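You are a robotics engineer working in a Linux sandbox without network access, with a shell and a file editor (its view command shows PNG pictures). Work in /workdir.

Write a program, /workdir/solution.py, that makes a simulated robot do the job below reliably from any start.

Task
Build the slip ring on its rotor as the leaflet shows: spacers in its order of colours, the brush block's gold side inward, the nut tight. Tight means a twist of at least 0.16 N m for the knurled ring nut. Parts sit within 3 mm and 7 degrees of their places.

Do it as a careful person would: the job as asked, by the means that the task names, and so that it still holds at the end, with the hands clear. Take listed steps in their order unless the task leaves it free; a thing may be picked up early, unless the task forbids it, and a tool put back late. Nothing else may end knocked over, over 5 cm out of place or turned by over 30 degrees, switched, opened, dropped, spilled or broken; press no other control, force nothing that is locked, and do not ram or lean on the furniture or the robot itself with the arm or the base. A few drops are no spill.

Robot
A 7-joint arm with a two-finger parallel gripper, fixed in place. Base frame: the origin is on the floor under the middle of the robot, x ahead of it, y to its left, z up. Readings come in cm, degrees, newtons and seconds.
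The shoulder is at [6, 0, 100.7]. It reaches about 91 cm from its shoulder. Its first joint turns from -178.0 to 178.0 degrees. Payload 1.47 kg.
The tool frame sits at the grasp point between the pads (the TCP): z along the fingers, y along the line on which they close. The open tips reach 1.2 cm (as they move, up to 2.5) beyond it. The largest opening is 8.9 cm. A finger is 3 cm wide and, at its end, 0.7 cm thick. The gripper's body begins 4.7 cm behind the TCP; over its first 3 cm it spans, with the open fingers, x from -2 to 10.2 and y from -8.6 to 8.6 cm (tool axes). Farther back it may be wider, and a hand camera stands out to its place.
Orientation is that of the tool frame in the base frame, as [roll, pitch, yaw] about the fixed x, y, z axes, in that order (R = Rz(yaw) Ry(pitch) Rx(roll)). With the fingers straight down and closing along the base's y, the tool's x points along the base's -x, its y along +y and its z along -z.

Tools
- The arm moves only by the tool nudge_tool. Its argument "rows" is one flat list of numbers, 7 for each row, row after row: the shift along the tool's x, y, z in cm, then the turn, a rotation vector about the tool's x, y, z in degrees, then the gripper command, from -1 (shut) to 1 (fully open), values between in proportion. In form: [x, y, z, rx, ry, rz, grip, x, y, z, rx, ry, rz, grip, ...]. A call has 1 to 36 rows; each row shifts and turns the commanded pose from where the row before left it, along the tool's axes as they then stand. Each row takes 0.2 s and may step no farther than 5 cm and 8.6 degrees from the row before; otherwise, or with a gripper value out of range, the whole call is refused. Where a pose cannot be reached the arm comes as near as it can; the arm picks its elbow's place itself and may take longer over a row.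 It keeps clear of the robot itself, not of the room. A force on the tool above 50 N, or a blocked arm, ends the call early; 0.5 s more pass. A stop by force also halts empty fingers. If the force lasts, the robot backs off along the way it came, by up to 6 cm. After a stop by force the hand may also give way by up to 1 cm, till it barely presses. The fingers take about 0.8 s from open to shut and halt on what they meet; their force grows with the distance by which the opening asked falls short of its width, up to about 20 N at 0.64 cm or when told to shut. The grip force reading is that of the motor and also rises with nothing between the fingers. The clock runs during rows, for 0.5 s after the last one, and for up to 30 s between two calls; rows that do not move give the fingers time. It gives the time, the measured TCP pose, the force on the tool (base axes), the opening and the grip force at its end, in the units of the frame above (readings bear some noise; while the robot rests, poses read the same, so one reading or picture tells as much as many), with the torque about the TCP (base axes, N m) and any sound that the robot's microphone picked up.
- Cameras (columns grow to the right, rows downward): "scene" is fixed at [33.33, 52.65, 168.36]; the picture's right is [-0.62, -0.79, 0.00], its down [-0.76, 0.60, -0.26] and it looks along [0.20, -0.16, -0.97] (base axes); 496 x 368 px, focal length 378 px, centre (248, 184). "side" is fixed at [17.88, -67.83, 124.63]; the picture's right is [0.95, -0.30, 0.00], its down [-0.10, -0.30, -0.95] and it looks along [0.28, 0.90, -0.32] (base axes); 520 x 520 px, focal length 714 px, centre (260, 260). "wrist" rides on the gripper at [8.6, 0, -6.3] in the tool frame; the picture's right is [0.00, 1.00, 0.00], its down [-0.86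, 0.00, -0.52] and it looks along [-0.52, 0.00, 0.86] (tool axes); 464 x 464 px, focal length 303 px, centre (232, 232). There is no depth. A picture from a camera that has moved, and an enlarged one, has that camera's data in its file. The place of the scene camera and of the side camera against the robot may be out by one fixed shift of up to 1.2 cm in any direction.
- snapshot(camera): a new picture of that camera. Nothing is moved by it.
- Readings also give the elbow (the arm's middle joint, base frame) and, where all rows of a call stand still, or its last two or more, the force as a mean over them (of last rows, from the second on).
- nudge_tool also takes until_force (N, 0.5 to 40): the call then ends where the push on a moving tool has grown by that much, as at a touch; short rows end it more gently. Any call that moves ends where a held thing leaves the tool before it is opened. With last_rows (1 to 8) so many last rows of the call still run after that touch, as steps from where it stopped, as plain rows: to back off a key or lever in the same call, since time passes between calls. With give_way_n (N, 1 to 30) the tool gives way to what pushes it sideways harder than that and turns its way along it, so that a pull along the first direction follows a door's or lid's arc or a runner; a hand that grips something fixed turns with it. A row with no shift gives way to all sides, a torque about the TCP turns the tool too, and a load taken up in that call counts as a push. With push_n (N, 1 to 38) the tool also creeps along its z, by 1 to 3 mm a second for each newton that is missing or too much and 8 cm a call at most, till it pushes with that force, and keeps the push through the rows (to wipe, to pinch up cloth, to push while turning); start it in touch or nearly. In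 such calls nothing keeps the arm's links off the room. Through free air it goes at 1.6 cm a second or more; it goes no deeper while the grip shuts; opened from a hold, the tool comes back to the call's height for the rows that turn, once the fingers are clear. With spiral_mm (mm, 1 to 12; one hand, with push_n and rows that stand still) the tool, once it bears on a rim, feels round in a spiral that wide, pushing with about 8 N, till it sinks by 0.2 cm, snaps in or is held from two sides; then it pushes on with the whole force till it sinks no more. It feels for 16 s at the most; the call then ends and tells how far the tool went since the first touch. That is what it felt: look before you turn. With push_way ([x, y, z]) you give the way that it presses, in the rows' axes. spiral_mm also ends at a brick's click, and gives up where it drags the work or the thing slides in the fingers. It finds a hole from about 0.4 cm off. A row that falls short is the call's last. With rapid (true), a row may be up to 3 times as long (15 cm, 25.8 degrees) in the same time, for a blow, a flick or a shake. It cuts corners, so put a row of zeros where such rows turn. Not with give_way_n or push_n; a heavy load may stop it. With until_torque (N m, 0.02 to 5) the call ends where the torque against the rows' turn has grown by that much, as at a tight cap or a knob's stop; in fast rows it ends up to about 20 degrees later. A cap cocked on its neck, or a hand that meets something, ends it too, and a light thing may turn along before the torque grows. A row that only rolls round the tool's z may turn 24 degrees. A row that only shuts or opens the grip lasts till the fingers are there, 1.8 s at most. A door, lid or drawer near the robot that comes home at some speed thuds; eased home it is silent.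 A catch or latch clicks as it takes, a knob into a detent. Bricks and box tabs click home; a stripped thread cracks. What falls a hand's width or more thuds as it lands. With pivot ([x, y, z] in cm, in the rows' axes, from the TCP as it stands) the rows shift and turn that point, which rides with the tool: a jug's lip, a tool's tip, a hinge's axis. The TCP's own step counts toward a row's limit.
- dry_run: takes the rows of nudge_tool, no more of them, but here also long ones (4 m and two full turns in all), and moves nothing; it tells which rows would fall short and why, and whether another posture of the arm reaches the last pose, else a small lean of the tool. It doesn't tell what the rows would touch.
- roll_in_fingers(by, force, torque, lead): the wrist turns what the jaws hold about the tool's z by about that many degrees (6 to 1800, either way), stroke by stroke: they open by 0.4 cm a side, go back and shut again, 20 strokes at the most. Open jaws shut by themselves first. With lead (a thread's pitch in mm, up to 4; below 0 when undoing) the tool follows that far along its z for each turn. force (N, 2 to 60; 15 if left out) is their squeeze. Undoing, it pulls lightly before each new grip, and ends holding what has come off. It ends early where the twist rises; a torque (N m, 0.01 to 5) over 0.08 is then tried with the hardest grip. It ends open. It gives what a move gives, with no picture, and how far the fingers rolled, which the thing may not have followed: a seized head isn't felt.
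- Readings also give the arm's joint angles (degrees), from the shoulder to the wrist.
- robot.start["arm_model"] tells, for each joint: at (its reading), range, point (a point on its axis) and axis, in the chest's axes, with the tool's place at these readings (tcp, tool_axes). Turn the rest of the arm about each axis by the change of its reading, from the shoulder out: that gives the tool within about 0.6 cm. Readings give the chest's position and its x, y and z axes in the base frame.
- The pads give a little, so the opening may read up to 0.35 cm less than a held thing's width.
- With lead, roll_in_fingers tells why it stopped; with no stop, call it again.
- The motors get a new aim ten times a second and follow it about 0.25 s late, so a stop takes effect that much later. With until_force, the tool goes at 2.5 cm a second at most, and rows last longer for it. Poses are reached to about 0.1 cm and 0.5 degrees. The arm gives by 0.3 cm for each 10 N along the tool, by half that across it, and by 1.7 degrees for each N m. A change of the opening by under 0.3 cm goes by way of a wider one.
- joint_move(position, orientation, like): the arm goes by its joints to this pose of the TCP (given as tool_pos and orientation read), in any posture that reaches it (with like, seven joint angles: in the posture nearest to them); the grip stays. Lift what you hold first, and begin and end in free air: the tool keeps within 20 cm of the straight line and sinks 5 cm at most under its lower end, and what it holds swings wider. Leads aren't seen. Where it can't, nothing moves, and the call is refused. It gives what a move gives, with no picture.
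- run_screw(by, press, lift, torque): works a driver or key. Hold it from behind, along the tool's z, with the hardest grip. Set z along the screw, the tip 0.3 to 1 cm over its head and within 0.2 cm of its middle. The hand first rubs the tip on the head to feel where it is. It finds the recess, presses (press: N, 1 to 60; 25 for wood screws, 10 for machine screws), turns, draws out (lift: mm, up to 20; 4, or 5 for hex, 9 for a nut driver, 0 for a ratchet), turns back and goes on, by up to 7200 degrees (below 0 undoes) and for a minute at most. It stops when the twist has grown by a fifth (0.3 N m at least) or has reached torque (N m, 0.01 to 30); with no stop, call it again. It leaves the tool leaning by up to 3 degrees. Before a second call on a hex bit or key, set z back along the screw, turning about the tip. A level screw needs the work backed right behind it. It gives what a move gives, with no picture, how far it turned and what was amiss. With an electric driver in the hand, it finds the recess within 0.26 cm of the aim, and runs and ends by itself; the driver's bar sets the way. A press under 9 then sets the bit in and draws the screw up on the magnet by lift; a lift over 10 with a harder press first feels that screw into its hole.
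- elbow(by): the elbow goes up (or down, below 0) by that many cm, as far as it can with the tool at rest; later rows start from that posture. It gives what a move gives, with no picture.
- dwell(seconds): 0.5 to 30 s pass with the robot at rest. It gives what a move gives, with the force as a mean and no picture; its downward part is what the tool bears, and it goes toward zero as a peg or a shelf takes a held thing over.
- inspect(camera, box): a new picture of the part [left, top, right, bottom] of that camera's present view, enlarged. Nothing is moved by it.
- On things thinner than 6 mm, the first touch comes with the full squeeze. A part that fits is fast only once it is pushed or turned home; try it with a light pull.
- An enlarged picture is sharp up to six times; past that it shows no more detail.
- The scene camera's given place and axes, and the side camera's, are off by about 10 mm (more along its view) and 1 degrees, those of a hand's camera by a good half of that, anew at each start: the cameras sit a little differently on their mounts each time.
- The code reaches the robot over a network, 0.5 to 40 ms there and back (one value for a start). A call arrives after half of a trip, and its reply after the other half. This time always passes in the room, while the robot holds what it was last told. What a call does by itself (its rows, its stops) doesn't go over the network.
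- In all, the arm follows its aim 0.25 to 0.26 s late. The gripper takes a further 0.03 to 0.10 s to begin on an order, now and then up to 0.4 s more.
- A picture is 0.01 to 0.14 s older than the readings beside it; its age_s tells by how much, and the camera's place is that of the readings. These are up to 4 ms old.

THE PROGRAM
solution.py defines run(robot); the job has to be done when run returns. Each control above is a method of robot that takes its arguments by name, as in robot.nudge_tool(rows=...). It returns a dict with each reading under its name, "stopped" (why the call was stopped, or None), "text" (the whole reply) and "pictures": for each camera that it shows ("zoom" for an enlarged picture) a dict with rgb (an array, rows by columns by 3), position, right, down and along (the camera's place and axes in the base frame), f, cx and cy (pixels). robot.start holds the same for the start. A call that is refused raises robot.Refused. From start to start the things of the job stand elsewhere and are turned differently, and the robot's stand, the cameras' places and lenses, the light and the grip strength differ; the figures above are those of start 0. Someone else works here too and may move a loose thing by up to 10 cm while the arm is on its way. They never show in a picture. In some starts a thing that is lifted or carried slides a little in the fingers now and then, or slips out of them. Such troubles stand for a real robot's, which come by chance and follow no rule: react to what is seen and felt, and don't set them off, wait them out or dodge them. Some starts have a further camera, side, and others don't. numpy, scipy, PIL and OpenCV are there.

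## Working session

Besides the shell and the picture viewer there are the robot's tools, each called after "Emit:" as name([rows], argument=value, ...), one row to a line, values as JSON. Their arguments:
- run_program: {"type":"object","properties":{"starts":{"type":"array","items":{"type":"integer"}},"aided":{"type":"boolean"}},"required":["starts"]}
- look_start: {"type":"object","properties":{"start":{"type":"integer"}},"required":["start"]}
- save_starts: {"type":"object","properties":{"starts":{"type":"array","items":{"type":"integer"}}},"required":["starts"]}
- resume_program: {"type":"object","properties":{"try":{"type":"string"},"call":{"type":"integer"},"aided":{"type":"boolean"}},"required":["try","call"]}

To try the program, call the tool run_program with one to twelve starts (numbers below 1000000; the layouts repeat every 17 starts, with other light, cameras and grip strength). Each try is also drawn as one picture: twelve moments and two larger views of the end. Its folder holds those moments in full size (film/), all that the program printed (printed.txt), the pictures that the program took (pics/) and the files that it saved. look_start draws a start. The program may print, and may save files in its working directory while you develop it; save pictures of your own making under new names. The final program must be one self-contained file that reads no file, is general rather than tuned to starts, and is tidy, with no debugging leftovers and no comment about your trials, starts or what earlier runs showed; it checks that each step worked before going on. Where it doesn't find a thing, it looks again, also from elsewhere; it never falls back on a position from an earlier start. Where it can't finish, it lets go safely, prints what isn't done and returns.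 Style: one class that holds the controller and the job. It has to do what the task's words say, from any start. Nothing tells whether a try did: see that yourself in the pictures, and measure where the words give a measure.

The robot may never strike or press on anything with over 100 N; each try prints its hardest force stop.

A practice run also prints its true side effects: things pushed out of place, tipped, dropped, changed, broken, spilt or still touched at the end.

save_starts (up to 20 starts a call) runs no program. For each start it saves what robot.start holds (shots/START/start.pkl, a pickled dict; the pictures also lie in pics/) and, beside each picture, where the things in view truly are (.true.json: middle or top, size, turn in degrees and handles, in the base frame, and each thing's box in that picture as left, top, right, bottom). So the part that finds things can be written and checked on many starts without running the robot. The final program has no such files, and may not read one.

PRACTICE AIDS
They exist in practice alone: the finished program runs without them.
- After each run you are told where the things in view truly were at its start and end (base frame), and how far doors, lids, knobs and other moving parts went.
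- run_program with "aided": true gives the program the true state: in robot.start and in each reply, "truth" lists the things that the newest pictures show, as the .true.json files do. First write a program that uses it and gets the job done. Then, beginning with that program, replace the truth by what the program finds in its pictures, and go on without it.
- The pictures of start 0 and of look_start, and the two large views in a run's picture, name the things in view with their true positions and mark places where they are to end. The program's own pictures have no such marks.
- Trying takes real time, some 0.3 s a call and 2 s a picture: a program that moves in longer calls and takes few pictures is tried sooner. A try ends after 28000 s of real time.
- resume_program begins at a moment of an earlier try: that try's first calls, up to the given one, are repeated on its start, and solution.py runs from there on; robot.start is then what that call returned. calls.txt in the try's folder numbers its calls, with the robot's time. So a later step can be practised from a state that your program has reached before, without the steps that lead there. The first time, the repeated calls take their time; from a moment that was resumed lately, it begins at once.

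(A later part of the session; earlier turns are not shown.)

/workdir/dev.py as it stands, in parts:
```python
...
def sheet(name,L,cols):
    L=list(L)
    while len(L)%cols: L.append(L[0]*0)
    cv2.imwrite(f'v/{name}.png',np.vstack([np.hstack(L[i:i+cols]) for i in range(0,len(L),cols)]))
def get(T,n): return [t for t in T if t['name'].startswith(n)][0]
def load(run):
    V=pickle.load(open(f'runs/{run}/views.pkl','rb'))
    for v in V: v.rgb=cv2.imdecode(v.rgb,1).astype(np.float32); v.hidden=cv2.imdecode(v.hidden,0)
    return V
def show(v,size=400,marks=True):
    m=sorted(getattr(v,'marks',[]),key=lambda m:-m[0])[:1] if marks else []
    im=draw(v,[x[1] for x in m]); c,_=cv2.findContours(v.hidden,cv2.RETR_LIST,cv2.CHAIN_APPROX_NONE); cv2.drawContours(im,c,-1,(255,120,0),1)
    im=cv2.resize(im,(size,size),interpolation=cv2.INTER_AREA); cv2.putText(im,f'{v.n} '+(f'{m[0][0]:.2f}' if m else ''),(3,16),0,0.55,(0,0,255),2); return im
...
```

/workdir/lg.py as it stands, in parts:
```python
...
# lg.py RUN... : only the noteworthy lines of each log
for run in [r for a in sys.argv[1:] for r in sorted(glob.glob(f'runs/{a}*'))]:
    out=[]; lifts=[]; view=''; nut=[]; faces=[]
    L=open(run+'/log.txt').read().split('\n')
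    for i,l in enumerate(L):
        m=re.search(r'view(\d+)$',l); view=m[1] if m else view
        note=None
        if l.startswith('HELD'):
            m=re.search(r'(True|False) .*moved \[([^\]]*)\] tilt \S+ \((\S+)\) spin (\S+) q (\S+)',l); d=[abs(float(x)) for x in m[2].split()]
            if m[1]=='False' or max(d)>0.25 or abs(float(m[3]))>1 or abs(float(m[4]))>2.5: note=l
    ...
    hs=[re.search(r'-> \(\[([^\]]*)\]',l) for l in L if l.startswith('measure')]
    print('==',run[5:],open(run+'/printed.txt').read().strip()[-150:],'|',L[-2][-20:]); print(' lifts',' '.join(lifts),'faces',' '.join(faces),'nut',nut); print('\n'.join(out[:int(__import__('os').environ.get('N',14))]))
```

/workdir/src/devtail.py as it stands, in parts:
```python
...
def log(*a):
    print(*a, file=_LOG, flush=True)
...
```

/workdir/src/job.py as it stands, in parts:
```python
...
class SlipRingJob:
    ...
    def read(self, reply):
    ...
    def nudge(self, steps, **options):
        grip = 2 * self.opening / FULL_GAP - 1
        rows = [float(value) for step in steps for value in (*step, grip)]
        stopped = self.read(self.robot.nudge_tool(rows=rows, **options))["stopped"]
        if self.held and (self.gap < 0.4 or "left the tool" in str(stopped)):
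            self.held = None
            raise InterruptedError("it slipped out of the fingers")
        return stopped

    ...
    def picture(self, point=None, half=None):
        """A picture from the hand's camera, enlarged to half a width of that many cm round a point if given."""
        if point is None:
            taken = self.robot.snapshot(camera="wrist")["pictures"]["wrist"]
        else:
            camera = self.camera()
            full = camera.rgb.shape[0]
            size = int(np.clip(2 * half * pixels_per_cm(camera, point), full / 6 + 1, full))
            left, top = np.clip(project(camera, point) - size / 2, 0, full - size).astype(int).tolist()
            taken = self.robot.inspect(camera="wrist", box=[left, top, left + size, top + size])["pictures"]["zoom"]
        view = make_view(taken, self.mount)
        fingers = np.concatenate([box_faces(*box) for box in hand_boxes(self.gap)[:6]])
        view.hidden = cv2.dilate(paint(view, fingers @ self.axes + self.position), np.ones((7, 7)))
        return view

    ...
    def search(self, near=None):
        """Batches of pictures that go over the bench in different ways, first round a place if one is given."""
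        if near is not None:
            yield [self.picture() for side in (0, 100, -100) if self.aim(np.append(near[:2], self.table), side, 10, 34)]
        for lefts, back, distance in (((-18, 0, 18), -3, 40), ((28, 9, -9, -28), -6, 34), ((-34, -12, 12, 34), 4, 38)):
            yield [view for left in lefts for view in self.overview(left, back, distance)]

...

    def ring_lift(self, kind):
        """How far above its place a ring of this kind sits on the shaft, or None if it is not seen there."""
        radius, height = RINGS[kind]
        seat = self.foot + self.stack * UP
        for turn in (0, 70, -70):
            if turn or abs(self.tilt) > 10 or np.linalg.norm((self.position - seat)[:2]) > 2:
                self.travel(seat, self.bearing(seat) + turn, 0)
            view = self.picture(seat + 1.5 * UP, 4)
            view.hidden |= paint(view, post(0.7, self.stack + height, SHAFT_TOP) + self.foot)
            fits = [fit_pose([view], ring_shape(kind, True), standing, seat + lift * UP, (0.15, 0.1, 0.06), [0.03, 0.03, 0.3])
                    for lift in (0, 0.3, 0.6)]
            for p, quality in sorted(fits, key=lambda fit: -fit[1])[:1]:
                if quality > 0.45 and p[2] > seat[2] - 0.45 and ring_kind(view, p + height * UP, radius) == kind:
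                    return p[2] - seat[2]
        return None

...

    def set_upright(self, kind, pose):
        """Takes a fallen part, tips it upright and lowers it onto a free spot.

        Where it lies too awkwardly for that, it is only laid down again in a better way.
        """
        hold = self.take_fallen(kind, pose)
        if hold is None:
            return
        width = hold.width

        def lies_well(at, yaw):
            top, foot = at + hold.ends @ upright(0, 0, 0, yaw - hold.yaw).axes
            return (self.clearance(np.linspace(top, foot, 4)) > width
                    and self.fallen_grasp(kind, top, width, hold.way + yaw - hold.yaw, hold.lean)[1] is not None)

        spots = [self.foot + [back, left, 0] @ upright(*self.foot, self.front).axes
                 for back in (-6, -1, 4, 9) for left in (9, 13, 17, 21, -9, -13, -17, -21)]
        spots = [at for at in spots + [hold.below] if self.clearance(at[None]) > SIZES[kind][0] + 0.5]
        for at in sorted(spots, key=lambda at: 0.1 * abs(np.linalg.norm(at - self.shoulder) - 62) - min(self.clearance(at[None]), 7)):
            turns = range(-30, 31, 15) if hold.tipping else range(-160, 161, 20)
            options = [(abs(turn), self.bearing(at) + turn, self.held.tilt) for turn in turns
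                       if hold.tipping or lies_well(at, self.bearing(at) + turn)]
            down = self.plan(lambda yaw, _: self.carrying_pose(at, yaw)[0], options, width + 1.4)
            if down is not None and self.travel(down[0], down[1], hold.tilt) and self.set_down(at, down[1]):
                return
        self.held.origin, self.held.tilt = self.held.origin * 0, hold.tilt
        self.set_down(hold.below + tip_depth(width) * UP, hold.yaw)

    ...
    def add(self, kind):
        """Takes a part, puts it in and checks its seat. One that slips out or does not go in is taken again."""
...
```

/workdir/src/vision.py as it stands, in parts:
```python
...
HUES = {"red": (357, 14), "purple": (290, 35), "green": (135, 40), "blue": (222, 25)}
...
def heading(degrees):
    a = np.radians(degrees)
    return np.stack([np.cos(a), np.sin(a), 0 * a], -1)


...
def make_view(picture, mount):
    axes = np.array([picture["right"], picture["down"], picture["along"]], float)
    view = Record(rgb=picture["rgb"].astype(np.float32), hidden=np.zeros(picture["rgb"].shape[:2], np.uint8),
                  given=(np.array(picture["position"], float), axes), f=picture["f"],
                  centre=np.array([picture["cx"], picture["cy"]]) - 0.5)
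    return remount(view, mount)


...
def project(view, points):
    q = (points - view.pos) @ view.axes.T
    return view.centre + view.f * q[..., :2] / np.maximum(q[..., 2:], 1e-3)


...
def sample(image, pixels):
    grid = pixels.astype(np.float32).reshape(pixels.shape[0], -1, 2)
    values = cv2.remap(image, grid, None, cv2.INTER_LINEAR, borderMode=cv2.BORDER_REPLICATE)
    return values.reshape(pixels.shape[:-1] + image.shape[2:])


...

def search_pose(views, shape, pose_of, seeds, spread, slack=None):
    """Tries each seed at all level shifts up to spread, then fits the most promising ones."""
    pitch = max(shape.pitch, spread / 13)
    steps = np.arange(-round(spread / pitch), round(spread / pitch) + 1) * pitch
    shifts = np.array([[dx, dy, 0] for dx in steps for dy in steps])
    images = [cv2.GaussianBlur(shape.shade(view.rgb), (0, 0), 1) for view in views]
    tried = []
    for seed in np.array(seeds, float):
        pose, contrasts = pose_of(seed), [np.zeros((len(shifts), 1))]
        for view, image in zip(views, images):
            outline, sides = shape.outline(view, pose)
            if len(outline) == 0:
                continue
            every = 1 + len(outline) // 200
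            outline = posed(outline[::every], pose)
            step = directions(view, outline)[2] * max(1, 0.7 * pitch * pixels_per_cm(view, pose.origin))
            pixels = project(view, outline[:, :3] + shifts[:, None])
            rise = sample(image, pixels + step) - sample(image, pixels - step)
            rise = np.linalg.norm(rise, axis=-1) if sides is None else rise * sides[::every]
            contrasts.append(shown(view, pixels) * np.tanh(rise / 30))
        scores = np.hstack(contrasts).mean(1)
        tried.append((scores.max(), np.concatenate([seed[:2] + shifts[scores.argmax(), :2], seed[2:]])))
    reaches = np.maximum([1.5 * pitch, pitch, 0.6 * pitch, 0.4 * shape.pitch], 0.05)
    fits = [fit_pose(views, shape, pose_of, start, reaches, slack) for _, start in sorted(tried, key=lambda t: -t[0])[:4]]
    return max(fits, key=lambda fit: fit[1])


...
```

Emit:
run_program(starts=[106,108,114,116])

```text
start 106: the program ran to its end; ended at 2769 s after 837 calls; force stops 0; side effects: none; picture: runs/020_start106/film.png
truly, at the start (base frame, cm): ball bearing middle [14.5, 55.2, 74.5], turned -157.0 degrees; red spacer middle [33.1, 42.2, 74.4], turned -121.0 degrees; brass contact ring middle [37.5, 38.1, 74.4], turned 111.0 degrees; purple spacer middle [34.2, 70.8, 74.4], turned 17.0 degrees; brass contact ring middle [31.7, 65.1, 74.4], turned -67.0 degrees; green spacer middle [40.3, 62.7, 74.4], turned -16.0 degrees; brass contact ring middle [48.2, 52.8, 74.4], turned -60.0 degrees; blue spacer middle [44.1, 57.8, 74.4], turned -145.0 degrees; ball bearing middle [32.0, 34.9, 74.5], turned -160.0 degrees; clear housing middle [65.3, 35.3, 77.9], turned 8.0 degrees; orange brush block middle [54.2, 34.9, 77.7],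 turned -21.0 degrees; end cover middle [23.7, 48.9, 74.4], turned 60.0 degrees; knurled ring nut middle [43.8, 28.9, 74.6], turned -147.0 degrees; slip ring rotor middle [41.4, 45.6, 80.4], turned -45.0 degrees
truly, at the end (base frame, cm): ball bearing middle [41.4, 45.7, 83.7], turned 173.0 degrees; red spacer middle [41.4, 45.7, 77.8], turned -126.0 degrees; brass contact ring middle [41.4, 45.7, 78.6], turned -36.0 degrees; purple spacer middle [41.4, 45.7, 79.5], turned 42.0 degrees; brass contact ring middle [41.3, 45.6, 82.0], turned -83.0 degrees; green spacer middle [41.4, 45.6, 81.1], turned -105.0 degrees; brass contact ring middle [41.3, 45.7, 80.3], turned -109.0 degrees; blue spacer middle [41.4, 45.7, 82.8], turned 169.0 degrees; ball bearing middle [41.3, 45.7, 76.9], turned -180.0 degrees; clear housing middle [40.9, 45.3, 80.3], turned -44.0 degrees; orange brush block middle [39.5, 43.8, 80.5], turned -44.0 degrees; end cover middle [28.3, 48.4, 74.4], turned 68.0 degrees; knurled ring nut middle [41.4, 45.6, 85.8], turned -125.0 degrees; slip ring rotor middle [41.4, 45.6, 80.4], turned -45.0 degrees; brush stand middle [54.3, 37.7, 74.9], turned -9.0 degrees; leaflet middle [60.7, 63.5, 87.3], turned -45.0 degrees
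The slip ring is built and its nut is tight.

start 108: the program ran to its end; ended at 1318 s after 556 calls; force stops 0; side effects: none; picture: runs/020_start108/film.png
truly, at the start (base frame, cm): ball bearing middle [48.5, 56.3, 74.5], turned -172.0 degrees; red spacer middle [27.7, 69.4, 74.4], turned -95.0 degrees; brass contact ring middle [26.2, 57.2, 74.4], turned 170.0 degrees; purple spacer middle [35.9, 60.0, 74.4], turned -104.0 degrees; brass contact ring middle [42.3, 54.5, 74.4], turned -112.0 degrees; green spacer middle [24.1, 45.4, 74.4], turned -54.0 degrees; brass contact ring middle [45.0, 34.6, 74.4], turned -144.0 degrees; blue spacer middle [15.6, 64.0, 74.4], turned 17.0 degrees; ball bearing middle [50.5, 39.9, 74.5], turned -87.0 degrees; clear housing middle [29.3, 49.4, 77.9], turned 55.0 degrees; orange brush block middle [58.2, 30.7, 77.7], turned -7.0 degrees; end cover middle [63.1, 37.4, 74.4], turned 138.0 degrees; knurled ring nut middle [34.6, 41.4, 74.6], turned -79.0 degrees; slip ring rotor middle [41.4, 45.6, 80.4], turned -45.0 degrees; scrap tray middle [5.3, 69.6, 75.4], turned -45.0 degrees
truly, at the end (base frame, cm): ball bearing middle [41.4, 45.6, 83.7], turned -161.0 degrees; red spacer middle [41.4, 45.6, 77.8], turned 158.0 degrees; brass contact ring middle [41.4, 45.6, 80.3], turned 132.0 degrees; purple spacer middle [41.4, 45.6, 79.5], turned -114.0 degrees; brass contact ring middle [41.4, 45.6, 78.6], turned -134.0 degrees; green spacer middle [41.4, 45.6, 81.1], turned 1.0 degrees; brass contact ring middle [41.4, 45.6, 82.0], turned -119.0 degrees; blue spacer middle [41.3, 45.6, 82.8], turned -47.0 degrees; ball bearing middle [41.4, 45.6, 76.9], turned -34.0 degrees; clear housing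 middle [41.0, 45.2, 80.3], turned -43.0 degrees; orange brush block middle [39.6, 43.7, 80.5], turned -43.0 degrees; end cover middle [41.3, 45.6, 84.7], turned 149.0 degrees; knurled ring nut middle [41.4, 45.6, 85.8], turned -110.0 degrees; slip ring rotor middle [41.4, 45.6, 80.4], turned -43.0 degrees; brush stand middle [58.1, 30.7, 74.9], turned -7.0 degrees; leaflet middle [60.7, 65.0, 87.3], turned -45.0 degrees
The slip ring is built and its nut is tight.

start 114: the program ran to its end; ended at 2988 s after 1124 calls; force stops 0; side effects: none; picture: runs/020_start114/film.png
truly, at the start (base frame, cm): ball bearing middle [46.9, 30.5, 74.5], turned -63.0 degrees; red spacer middle [27.5, 36.9, 74.4], turned 79.0 degrees; brass contact ring middle [31.4, 47.0, 74.4], turned -95.0 degrees; purple spacer middle [23.6, 52.4, 74.4], turned -77.0 degrees; brass contact ring middle [41.5, 21.5, 74.4], turned 73.0 degrees; green spacer middle [35.7, 55.1, 74.4], turned -95.0 degrees; brass contact ring middle [42.2, 43.7, 74.4], turned -170.0 degrees; blue spacer middle [21.2, 44.9, 74.4], turned 69.0 degrees; ball bearing middle [29.6, 27.4, 74.5], turned 94.0 degrees; clear housing middle [61.3, 28.3, 77.9], turned 76.0 degrees; orange brush block middle [54.5, 23.6, 77.7], turned -37.0 degrees; end cover middle [60.5, 16.4, 74.4], turned 94.0 degrees; knurled ring nut middle [48.2, 19.9, 74.6], turned -45.0 degrees; slip ring rotor middle [37.8, 35.0, 80.4], turned -45.0 degrees; scrap tray middle [1.8, 59.0, 75.4], turned -45.0 degrees; leaflet middle [57.2, 54.4, 87.3], turned -45.0 degrees
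truly, at the end (base frame, cm): ball bearing middle [37.8, 35.0, 83.7], turned -129.0 degrees; red spacer middle [37.8, 35.0, 77.8], turned 99.0 degrees; brass contact ring middle [37.8, 35.0, 82.0], turned -110.0 degrees; purple spacer middle [37.8, 35.0, 79.5], turned -93.0 degrees; brass contact ring middle [37.9, 35.0, 80.3], turned 91.0 degrees; green spacer middle [37.9, 35.0, 81.1], turned -85.0 degrees; brass contact ring middle [37.9, 35.0, 78.6], turned 145.0 degrees; blue spacer middle [37.8, 35.0, 82.8], turned 47.0 degrees; ball bearing middle [37.9, 35.0, 76.9], turned 54.0 degrees; clear housing middle [37.5, 34.6, 80.3], turned -44.0 degrees; orange brush block middle [36.1, 33.1, 80.5], turned -44.0 degrees; end cover middle [37.8, 35.0, 84.7], turned 147.0 degrees; knurled ring nut middle [37.8, 35.0, 85.8], turned -16.0 degrees; slip ring rotor middle [37.8, 35.0, 80.4], turned -44.0 degrees; brush stand middle [54.3, 23.2, 74.9], turned -31.0 degrees; leaflet middle [57.2, 54.4, 87.3], turned -45.0 degrees
The slip ring is built and its nut is tight.

start 116: the program ran to its end; ended at 1091 s after 482 calls; force stops 0; side effects: none; picture: runs/020_start116/film.png
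truly, at the start (base frame, cm): ball bearing middle [54.9, -33.6, 74.5], turned 158.0 degrees; red spacer middle [15.4, -42.8, 74.4], turned 117.0 degrees; brass contact ring middle [24.0, -61.9, 74.4], turned 24.0 degrees; purple spacer middle [39.0, -34.6, 74.4], turned -32.0 degrees; brass contact ring middle [28.4, -58.4, 74.4], turned -132.0 degrees; green spacer middle [24.3, -31.0, 74.4], turned -61.0 degrees; brass contact ring middle [44.5, -39.1, 74.4], turned -7.0 degrees; blue spacer middle [47.4, -29.1, 74.4], turned -24.0 degrees; ball bearing middle [16.2, -50.8, 74.5], turned -149.0 degrees; clear housing middle [36.8, -49.3, 77.9], turned -148.0 degrees; orange brush block middle [15.6, -61.8, 77.7], turned -146.0 degrees; end cover middle [4.1, -59.5, 74.4], turned 153.0 degrees; knurled ring nut middle [6.8, -51.5, 74.6], turned 150.0 degrees; slip ring rotor middle [27.9, -44.9, 80.4], turned -135.0 degrees; brush stand middle [15.6, -61.8, 74.9], turned -146.0 degrees
truly, at the end (base frame, cm): ball bearing middle [54.9, -33.6, 74.5], turned 158.0 degrees; red spacer middle [27.9, -44.9, 77.8], turned -58.0 degrees; brass contact ring middle [27.9, -44.9, 78.6], turned 83.0 degrees; purple spacer middle [27.9, -45.0, 79.5], turned -46.0 degrees; brass contact ring middle [39.3, -55.5, 74.4], turned 105.0 degrees; green spacer middle [27.9, -44.9, 81.2], turned -75.0 degrees; brass contact ring middle [27.9, -44.9, 80.3], turned -25.0 degrees; blue spacer middle [47.4, -29.1, 74.4], turned -24.0 degrees; ball bearing middle [27.9, -44.9, 76.9], turned -157.0 degrees; clear housing middle [36.7, -48.8, 77.9], turned -145.0 degrees; orange brush block middle [15.6, -61.8, 77.7], turned -146.0 degrees; end cover middle [4.1, -59.5, 74.4],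 turned 153.0 degrees; knurled ring nut middle [6.8, -51.5, 74.6], turned 150.0 degrees; leaflet middle [49.0, -62.0, 87.3], turned -135.0 degrees; slip ring rotor middle [27.9, -44.9, 80.4], turned -135.0 degrees; brush stand middle [15.6, -61.8, 74.9], turned -146.0 degrees
Stopped at brass: it could not be put in its place. Not done: brass, blue, bearing, housing, block, cover, nut.
```

```bash
cd /workdir && cat > ls.py <<'E'
import sys,re,glob
# ls.py RUN [from-line]: what happened after each slip
for run in [r for a in sys.argv[1:] for r in sorted(glob.glob(f'runs/{a}*'))]:
    print('==',run[5:],open(run+'/printed.txt').read().strip()[-150:]); view=''; on=False; out=''
    for i,l in enumerate(open(run+'/log.txt').read().split('\n')):
        m=re.search(r'view(\d+)$',l); view=m[1] if m else view
        if l.startswith('====') or 'left the tool' in l:
            out+=f'\nL{i} '+(re.sub(r' +',' ',l[5:]) if l[0]=='=' else 'REAL SLIP')+':'; on=True; continue
        if not on: continue
        if l.startswith('add('): on=False; out+=' DONE'
        elif l.startswith('search_pose'):
            p=[float(x) for x in re.search(r'\[([^\]]*)\]',l)[1].split()]; q=float(l.rstrip(')').split()[-1])
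            if len(p)==6: out+=f' [v{view} {q:.2f}' + (f' @{p[0]:.1f},{p[1]:.1f},{p[2]-74:.1f} lean{p[4]:.0f}]' if q>0.44 else ']')
        elif re.match(r'set_upright',l): out+=' SU'
        elif re.match(r'(grasp|insert|approach|take_ring|take_housing|take_block|set_down).*False',l): out+=f' !{l.split("(")[0]}(v{view})'
        elif re.match(r'(ring_grasp|tall_grasp).*None',l): out+=' noplan'
        elif l.startswith('ring_lift'): out+=f' lift(v{view})='+l.split('-> ')[1]
        elif re.match(r'press|put_back|retrieve',l): out+=' '+l.split('(')[0]
        elif re.search('blocked|above the|Trace|Error',l): out+=' '+l[-80:]
    print(out)
E
python3 ls.py 020 | cut -c1-1100
```

```text
== 020_start106 The slip ring is built and its nut is tight.

L137 SLIP brass row 2 of 24 from [37.52 37.96 91.14]: lift(v27)=None press lift(v30)=None [v35 0.98 @37.7,38.8,0.5 lean-2] retrieve lift(v39)=-0.16 DONE
L305 SLIP green row 5 of 8 from [40.31 63.23 76.79]: [v54 0.95 @35.1,63.3,0.4 lean2] retrieve lift(v58)=-0.04 DONE
L417 SLIP blue row 0 of 7 from [44.08 57.8 90.9 ]: lift(v67)=None press lift(v70)=None [v75 0.96 @42.8,58.4,0.3 lean-1] retrieve lift(v79)=-0.04 DONE
L555 SLIP housing row 4 of 9 from [65.19 35.68 95.33]: [v94 0.65 @49.0,53.2,2.1 lean90] SU [v99 0.64 @35.4,54.6,2.1 lean90] SU [v104 0.67 @31.4,54.3,3.9 lean-0] retrieve DONE
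L815 SLIP block row 2 of 7 from [53.69 34.08 83.33]: [v129 0.40] [v130 0.33] [v131 0.45 @53.2,35.1,3.7 lean3] [v133 0.31] [v134 0.16] [v136 0.35] [v137 0.34] [v138 0.32] [v140 0.46 @79.3,20.6,3.1 lean46] [v141 0.31] [v142 0.27] [v144 0.33] [v145 0.39] [v146 0.33] [v148 0.24] [v150 0.34] [v151 0.41] [v152 0.38] [v154 0.35] [v155 0.31] [v156 0.30] [v161 0.46 @53.9,35.5,3.5 lean18] [v162 0.36] [v163 0.46 @53.4,35.0,3.8 lean3] [v165 0.26] [v167 0.40] [v168 0.28] [v169 0.18] [v171 0.29] [v172 0.21] [v174 0.38] [v175 0.34] [v176 0.28] [v178 0.16] [v180 0.28] [v181 0.19] [v187 0.32] [v188 0.15] [v190 0.50 @53.4,35.8,3.1 lean18] !grasp(v190) SU [v195 0.51 @53.4,36.5,3.4 lean17] !grasp(v195) SU [v200 0.52 @53.5,37.2,3.4 lean15] !grasp(v200) SU [v205 0.40] [v206 0.35] [v207 0.32] [v209 0.31] [v210 0.19] [v212 0.31] [v213 0.31] [v214 0.35] [v216 0.50 @53.6,37.8,3.5 lean13] !grasp(v216) SU [v221 0.67 @54.3,37.8,3.6 lean-0] retrieve DONE
L1254 SLIP cover row 0 of 6 from [23.75 49.04 90.82]: lift(v236)=None press lift(v238)=-0.12 DONE
== 020_start108 The slip ring is built and its nut is tight.

L106 SLIP red row 2 of 10 from [27.87 69.8 91.03]: lift(v25)=None press lift(v28)=None [v33 0.95 @33.4,60.6,0.8 lean17] SU [v38 0.99 @53.4,39.2,0.3 lean-2] retrieve lift(v42)=0.07 DONE
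L234 SLIP brass row 0 of 3 from [42.22 54.44 90.87]: lift(v47)=None press lift(v50)=None [v55 0.97 @42.1,53.5,0.4 lean-1] retrieve lift(v59)=-0.06 DONE
L415 SLIP green row 0 of 24 from [24.09 45.41 90.69]: [v77 0.97 @22.3,51.2,0.4 lean-0] retrieve lift(v81)=0.04 DONE
L526 SLIP blue row 4 of 11 from [15.55 64.02 90.81]: lift(v90)=None press lift(v93)=None [v98 0.90 @27.0,55.9,0.3 lean-1] retrieve lift(v102)=0.03 DONE
L712 SLIP block row 3 of 6 from [57.95 29.74 83.28]: [v123 0.97 @51.1,37.8,0.4 lean89] SU [v128 0.72 @27.8,50.5,3.3 lean-1] retrieve DONE
L872 SLIP nut row 5 of 8 from [34.78 41.71 76.78]: [v146 0.89 @34.5,40.5,0.6 lean-2] retrieve lift(v150)=0.09 DONE
== 020_start114 The slip ring is built and its nut is tight.

L62 SLIP bearing row 0 of 5 from [29.6 27.15 90.83]: lift(v19)=None press lift(v22)=None [v27 0.92 @30.6,29.2,0.4 lean-1] retrieve lift(v31)=-0.10 DONE
L191 SLIP brass row 5 of 7 from [42.14 43.85 90.79]: lift(v40)=None press lift(v43)=None [v48 0.98 @41.3,41.6,0.4 lean-1] retrieve lift(v52)=-0.12 DONE
L364 SLIP green row 5 of 24 from [35.47 55.13 90.91]: [v67 0.98 @36.2,50.1,0.3 lean-1] retrieve lift(v71)=0.02 DONE
L437 REAL SLIP: [v78 0.97 @29.8,47.6,0.3 lean1] retrieve lift(v82)=-0.03 DONE
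L592 SLIP housing row 5 of 8 from [60.56 28.46 81.02]: [v99 0.68 @55.5,33.5,2.0 lean90] SU [v104 0.68 @26.9,55.8,2.0 lean90]
L654 REAL SLIP: [v109 0.16] [v111 0.20] [v113 0.65 @31.7,68.0,2.0 lean90] !grasp(v113) SU [v118 0.65 @31.7,68.1,2.0 lean90] !grasp(v118) SU [v123 0.64 @31.7,68.0,2.0 lean90] !grasp(v123) SU [v128 0.66 @31.7,68.1,2.0 lean90] !grasp(v128) SU [v133 0.65 @31.7,68.0,2.0 lean90] !grasp(v133) SU [v138 0.66 @31.7,68.0,2.0 lean90] SU [v143 0.65 @25.7,52.5,3.8 lean-0] retrieve DONE
L1508 SLIP block row 4 of 6 from [53.41 21.44 83.29]: [v346 0.84 @61.1,25.2,0.3 lean89] SU [v351 0.69 @25.8,52.6,3.1 lean1] retrieve DONE
L1631 SLIP cover row 0 of 10 from [60.36 16.36 90.55]: lift(v363)=None press lift(v366)=None [v371 0.84 @59.4,16.7,0.3 lean-1] retrieve lift(v375)=0.08 DONE
== 020_start116 Stopped at brass: it could not be put in its place. Not done: brass, blue, bearing, housing, block, cover, nut.

L99 SLIP red row 1 of 5 from [ 15.31 -42.79 90.8 ]: lift(v23)=None press lift(v26)=None [v31 0.96 @22.0,-41.7,0.4 lean1] retrieve lift(v35)=-0.06 DONE
L189 SLIP brass row 4 of 7 from [ 28.34 -58.47 90.8 ]: lift(v40)=None press lift(v43)=None [v48 0.97 @39.3,-55.4,0.4 lean-1] retrieve noplan !approach(v48) !take_ring(v48) lift(v52)=-0.16 DONE
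```

```bash
cd /workdir && ls -la runs/020*/views.pkl; python3 - <<'E'
from dev import *
A=load('020_start106'); L=[show(A[i],320) for i in (128,129,131,189,190,216,235,236,238)]; del A
B=load('020_start108'); L+=[show(v,320) for v in B if v.state['stack']>10 and v.state['stack']<11 and not v.state['held'] and len(v.marks)==3][-1:]
sheet('a',L,5)
E
sed -n '690,712p' runs/020_start114/log.txt | cut -c1-200; grep -n "" runs/020_start114/log.txt | sed -n '800,1500p' | grep -v "  #" | grep -v "^[0-9]*:lower\|search_pose" | sed 's/kind=//' | cut -c1-150 | head -40
```

```text
-rw-r--r-- 1 agent agent 63235890 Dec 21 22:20 runs/020_start106/views.pkl
-rw-r--r-- 1 agent agent 40636656 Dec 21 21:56 runs/020_start108/views.pkl
-rw-r--r-- 1 agent agent 97278134 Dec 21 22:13 runs/020_start114/views.pkl
-rw-r--r-- 1 agent agent 53077649 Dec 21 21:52 runs/020_start116/views.pkl
  #410 nudge n1  t916.8 [27.12, 68.49, 88.33] [180.0, 35.0, 179.3] F[-0.02, -0.32, 0.89] gap6.6 j[75, 55, 16, 55, -50, 74, -79]
  #411 nudge n2  t917.7 [27.1, 68.6, 90.6] [-180.0, 34.9, 179.3] F[0.6, -0.2, 0.6] gap6.6 j[75, 54, 16, 53, -50, 77, -81]
  #412 nudge n5  t919.4 [26.46, 66.43, 90.56] [179.8, 0.3, 179.4] F[0.7, 0.5, -0.4] gap6.6 j[60, 57, 31, 46, -26, 82, -97]
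  #413 nudge n16  t923.2 [28.8, 69.05, 98.35] [-179.7, -19.9, 71.6] F[-0.4, -0.6, -0.2] gap8.88 j[61, 39, 16, 68, -12, 55, 6]
  #414 snapshot view114
  #415 nudge n18  t927.4 [17.64, 65.94, 95.96] [-180.0, 5.2, -168.0] F[-0.8, 0.7, -0.2] gap8.88 j[64, 46, 33, 58, -29, 81, -99]
  #416 snapshot view115
  #417 nudge n35  t935.1 [35.64, 60.48, 95.59] [179.8, 5.2, -48.0] F[0.1, 0.6, 0.2] gap8.88 j[63, 44, -2, 57, 7, 78, 108]
  #418 snapshot view116
NEW bearing [28.15 83.57] 0.7
  #419 nudge n36  t945.5 [21.75, 65.55, 90.72] [179.9, 5.2, -162.5] F[0.0, -0.5, 0.5] gap8.88 j[58, 47, 34, 65, -30, 73, -106]
  #420 inspect view117
  #421 nudge n36  t953.3 [31.26, 62.49, 90.89] [-180.0, 5.1, -52.7] F[-0.4, 0.3, 0.9] gap8.88 j[69, 43, -4, 66, 8, 69, 116]
  #422 inspect view118
search_pose() -> ([ 31.71  68.07  75.98 172.08  89.93 -75.45], 0.65)
measure(<>, [27.58 67.48 75.38]) -> ([ 31.71  68.07  75.98 172.08  89.93 -75.45], (<>, <>))
find_fallen(housing, [28.42 68.41 86.48]) -> <>
  #423 nudge n34  t971.0 [27.37, 68.58, 90.46] [-179.6, 35.3, 179.2] F[0.6, 0.6, 0.1] gap5.39 j[76, 55, 16, 52, -50, 78, -81]
  #424 nudge n24 {'until_force': 5} t973.4 [27.15, 68.62, 87.08] [179.6, 35.0, 178.8] F[0.0, 0.4, -1.1] gap5.39 j[75, 56, 16, 56, -51, 73, -78] stopped in row 9: the force on the tool changed by as mu
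lower([27.25 68.56 78.78], 179.08) -> 8.30
grasp(([27.25 68.56 77.28], 179.08, -35), 4.20) -> False
set_upright(housing, <>) -> None
  #425 nudge n1  t974.4 [27.25, 68.61, 87.2] [179.6, 35.0, 178.8] F[-0.08, 0.09, -0.11] gap6.59 j[75, 56, 16, 56, -51, 73, -78]
807:set_down([25.81 52.64 73.88], 69.39) -> True
808:set_upright(housing, <>) -> None
818:NEW housing [25.68 52.48] 1.8
824:measure(<>, [25.68 52.48 75.38]) -> ([25.72 52.54 77.77 -3.36 -0.16 -5.15], (<>, <>))
825:find_fallen(housing, [26.02 53.29 81.35]) -> <>
826:retrieve(housing, [60.54 28.45 95.4 ]) -> None
832:measure(<>, [25.72 52.54 77.68]) -> ([ 25.7   52.52  73.86 351.6 ], (<>, <>))
833:tall_grasp(<housing at=[25.72 52.54 73.88]>, [ 25.7   52.52  73.86 351.6 ]) -> ([25.7  52.52 80.92], 531.60, 0)
838:approach(<housing at=[25.72 52.54 73.88]>, ([25.7  52.52 80.92], 531.60, 0)) -> True
846:grasp(([25.7  52.52 80.92], 531.60, 0), 4.20) -> True
847:take_tall(<housing at=[25.7  52.52 73.86]>, <>) -> True
848:take_housing(<housing at=[25.7  52.52 73.86]>) -> True
854:HELD housing True [-0.07  0.05  7.  ] moved [-0.05  0.05  0.  ] tilt 3.5 (+3.7) spin +0.0 q 0.48
861:insert([37.82 34.96 84.18], 1.50) -> True
871:measure(<>, [37.82 34.96 80.08]) -> ([ 37.8   34.94  76.29 225.53], (<>, <>))
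872:true_up_housing(see_housing) -> None
873:add(housing) -> None
885:measure(<>, [54.65 23.36 78.08]) -> (None, (<>, <>, <>, <>))
886:take_block(<block at=[54.65 23.36 73.88]>) -> False
892:measure(<>, [61.27 35.95 78.08]) -> (None, (<>, <>))
893:take_block(<block at=[61.27 35.95 73.88]>) -> False
899:measure(<>, [58.81 35.65 78.08]) -> (None, (<>, <>))
900:take_block(<block at=[58.81 35.65 73.88]>) -> False
907:measure(<>, [58.42 38.27 78.08]) -> (None, (<>, <>))
908:take_block(<block at=[58.42 38.27 73.88]>) -> False
915:NEW nut [48.29 19.74] 1.5; block [54.05 22.71] 1.4; cover [60.46 16.28] 0.9
930:measure(<>, [54.05 22.71 78.08]) -> (None, (<>, <>, <>, <>))
931:take_block(<block at=[54.05 22.71 73.88]>) -> False
942:NEW cover [60.56 16.29] 1.6; block [54.14 22.87] 1.6; nut [48.27 19.78] 1.4
957:measure(<>, [54.14 22.87 78.08]) -> (None, (<>, <>, <>, <>))
958:take_block(<block at=[54.14 22.87 73.88]>) -> False
971:NEW block [54.02 22.78] 1.9; cover [60.49 16.32] 1.6; nut [48.17 19.8 ] 1.4; brass [82.76 18.94] 0.6; block [66.41 -1.73] 0.5
986:measure(<>, [54.02 22.78 78.08]) -> (None, (<>, <>, <>, <>))
987:take_block(<block at=[54.02 22.78 73.88]>) -> False
993:measure(<>, [66.41 -1.73 78.08]) -> (None, (<>, <>))
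994:take_block(<block at=[66.41 -1.73 73.88]>) -> False
1002:NEW block [54.16 22.61] 1.0
1008:measure(<>, [54.16 22.61 75.38]) -> ([54.07 22.91 77.55 55.64 -7.28  1.6 ], (<>, <>))
1009:find_fallen(block, [37.82 34.96 73.88]) -> <>
1010:retrieve(block, [37.82 34.96 73.88]) -> None
```

View /workdir/v/a.png

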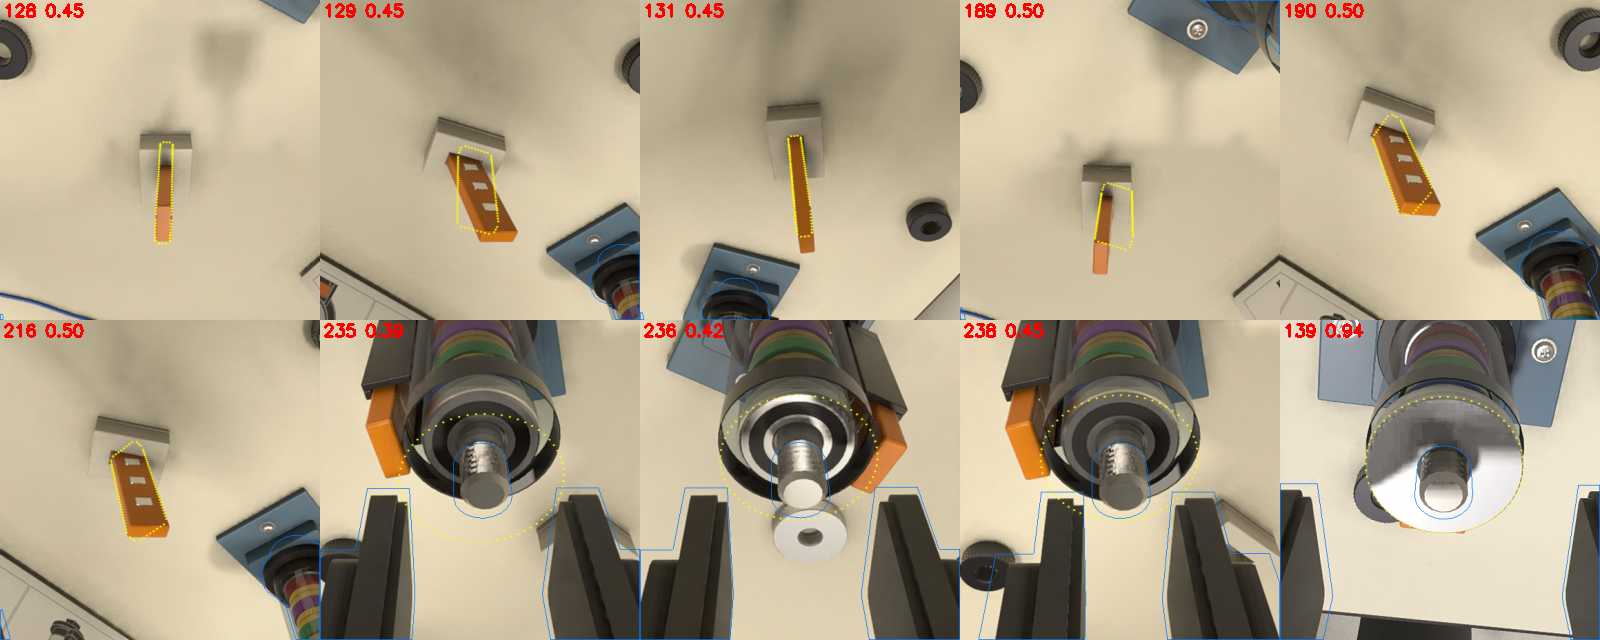

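```bash
cd /workdir && python3 - <<'E'
from dev import *
import json,glob
A=load('020_start114'); L=[show(A[i],400) for i in (114,115,116,118)]
for s in (12,4,10,0):
    S=pickle.load(open(f'shots/{s}/start.pkl','rb')); im=S['pictures']['scene']['rgb'][:,:,::-1]
    L.append(cv2.resize(im,(400,400),interpolation=cv2.INTER_AREA))
sheet('a',L,4)
names={}
for s in range(17):
    T={}
    for f in glob.glob(f'shots/{s}/pics/*.true.json'):
        for t in json.load(open(f))['things']: T[t['name']]=t
    if 'slip ring rotor' not in T: continue
    r=T['slip ring rotor']; fr=r['yaw']+90
    for n,t in T.items():
        o=np.subtract(t['centre'],r['centre']); names.setdefault(n,[]).append((round(o@heading(fr)),round(o@heading(fr+90)),t.get('size'),t.get('foot_top_z')))
for n,v in names.items():
    if not any(k in n for k in ('spacer','ring','bearing','cover','housing','brush')): print(n,sorted({x[:2] for x in v}),v[0][2:])
E
```

```text
scrap tray [(-9, 42), (-8, 42), (-8, 43)] ([12.0, 9.0, 2.8], [74.0, 76.8])
leaflet [(26, -2), (27, 0), (27, 1), (27, 3)] ([42.0, 19.3, 26.5], [74.0, 100.5])
black clamp knob [(-10, 57)] ([2.8, 2.8, 1.6], [82.4, 84.0])
blue lead [(-2, -38)] (None, None)
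```

View /workdir/v/a.png

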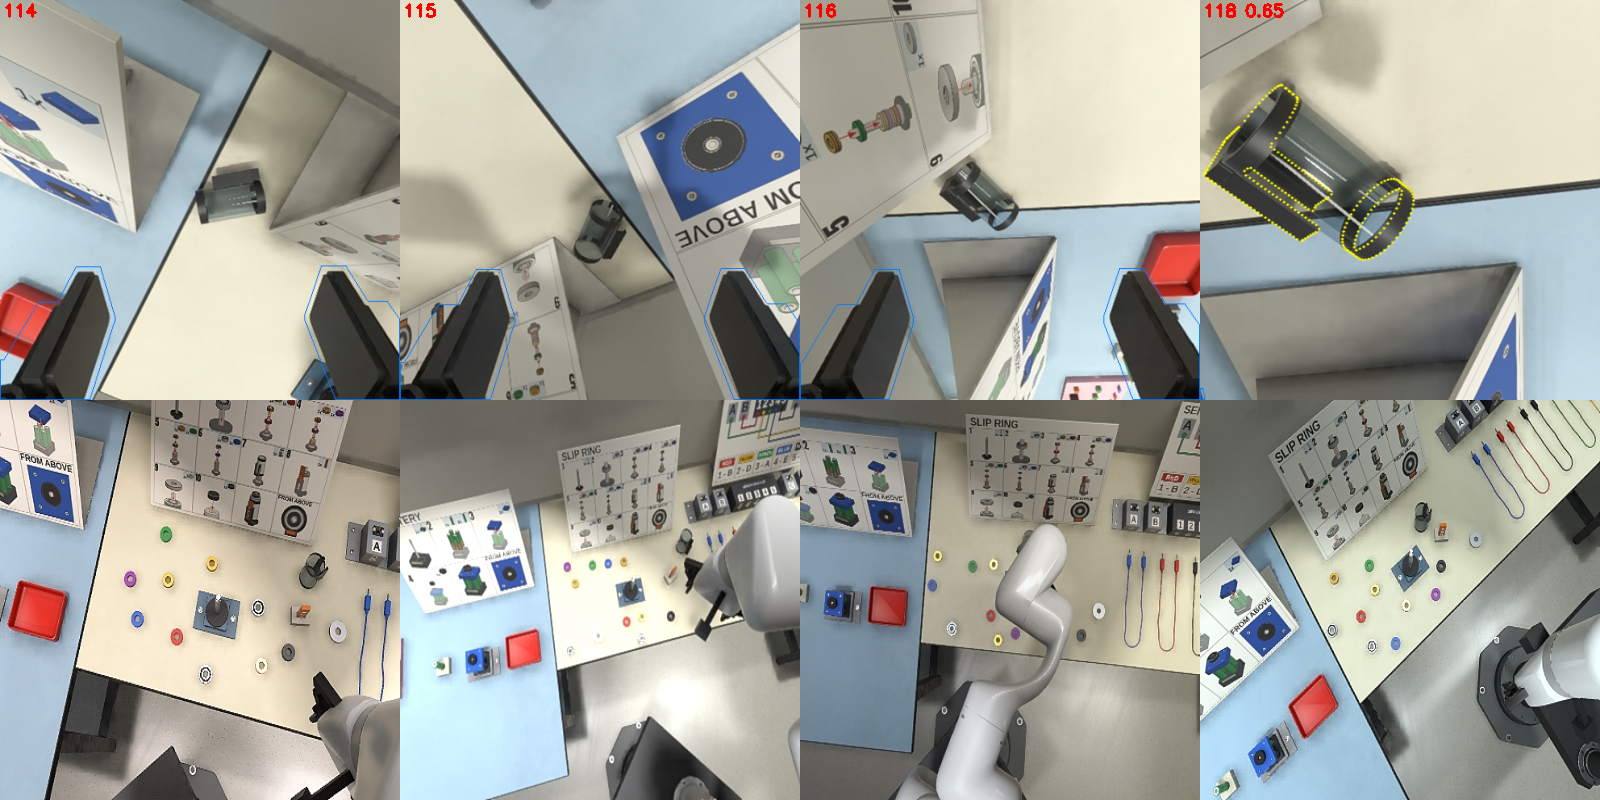

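```bash
cd /workdir && python3 - <<'E'
from dev import *
import json,glob
L=[]
for s in (12,4,10,16,1,7):
    S=pickle.load(open(f'shots/{s}/start.pkl','rb')); v=make_view(S['pictures']['scene'],np.zeros(6))
    T={t['name']:t for f in glob.glob(f'shots/{s}/pics/*.true.json') for t in json.load(open(f))['things']}
    r=T['slip ring rotor']; fr=r['yaw']+90; foot=np.array([*r['centre'][:2],74])
    left,back=np.meshgrid(np.arange(60,-60,-.2),np.arange(35,-30,-.2))
    P=foot+left[...,None]*heading(fr+90)+back[...,None]*heading(fr)
    im=sample(v.rgb,project(v,P))[:,:,::-1].astype(np.uint8).copy()
    for l in range(-50,51,10): cv2.line(im,(int((60-l)*5),0),(int((60-l)*5),325),(0,0,255) if l==0 else (0,160,0),1)
    for b in range(-20,31,10): cv2.line(im,(0,int((35-b)*5)),(600,int((35-b)*5)),(0,0,255) if b==0 else (0,160,0),1)
    L.append(im)
sheet('a',L,2)
import re,os
Q={}
for run in sorted(glob.glob('runs/019*')+glob.glob('runs/020*')):
    if not os.path.exists(run+'/views.pkl'): continue
    V=pickle.load(open(run+'/views.pkl','rb')); view=0; lines=open(run+'/log.txt').read().split('\n')
    for i,l in enumerate(lines):
        m=re.search(r'view(\d+)$',l); view=int(m[1]) if m else view
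        m=re.match(r'ring_lift\((\w+)\) -> (\S+)',l)
        if m:
            k='spacer' if m[1] in HUES else m[1]
            for w in ([view] if m[2]!='None' else [view-2,view-1,view]): Q.setdefault((k,m[2]!='None'),[]).append(round(max(x[0] for x in V[w].marks),2))
for k in sorted(Q): print(k,len(Q[k]),sorted(Q[k])[:12] if k[1] else sorted(Q[k])[-12:])
E
```

```text
('bearing', False) 6 [0.12, 0.13, 0.14, 0.14, 0.16, 0.16]
('bearing', True) 19 [0.89, 0.93, 0.95, 0.96, 0.96, 0.96, 0.96, 0.96, 0.96, 0.96, 0.97, 0.98]
('brass', False) 24 [0.33, 0.33, 0.33, 0.34, 0.34, 0.38, 0.39, 0.39, 0.41, 0.43, 0.44, 0.5]
('brass', True) 29 [0.9, 0.9, 0.95, 0.96, 0.96, 0.98, 0.98, 0.98, 0.99, 0.99, 0.99, 0.99]
('cover', False) 9 [0.3, 0.3, 0.35, 0.38, 0.38, 0.39, 0.42, 0.43, 0.44]
('cover', True) 9 [0.45, 0.92, 0.93, 0.94, 0.94, 0.95, 0.95, 0.95, 0.98]
('nut', True) 8 [0.83, 0.9, 0.9, 0.92, 0.92, 0.97, 0.98, 0.99]
('spacer', False) 24 [0.49, 0.56, 0.56, 0.57, 0.59, 0.59, 0.59, 0.59, 0.63, 0.63, 0.63, 0.68]
('spacer', True) 39 [0.81, 0.86, 0.9, 0.9, 0.91, 0.91, 0.92, 0.93, 0.93, 0.94, 0.94, 0.94]
```

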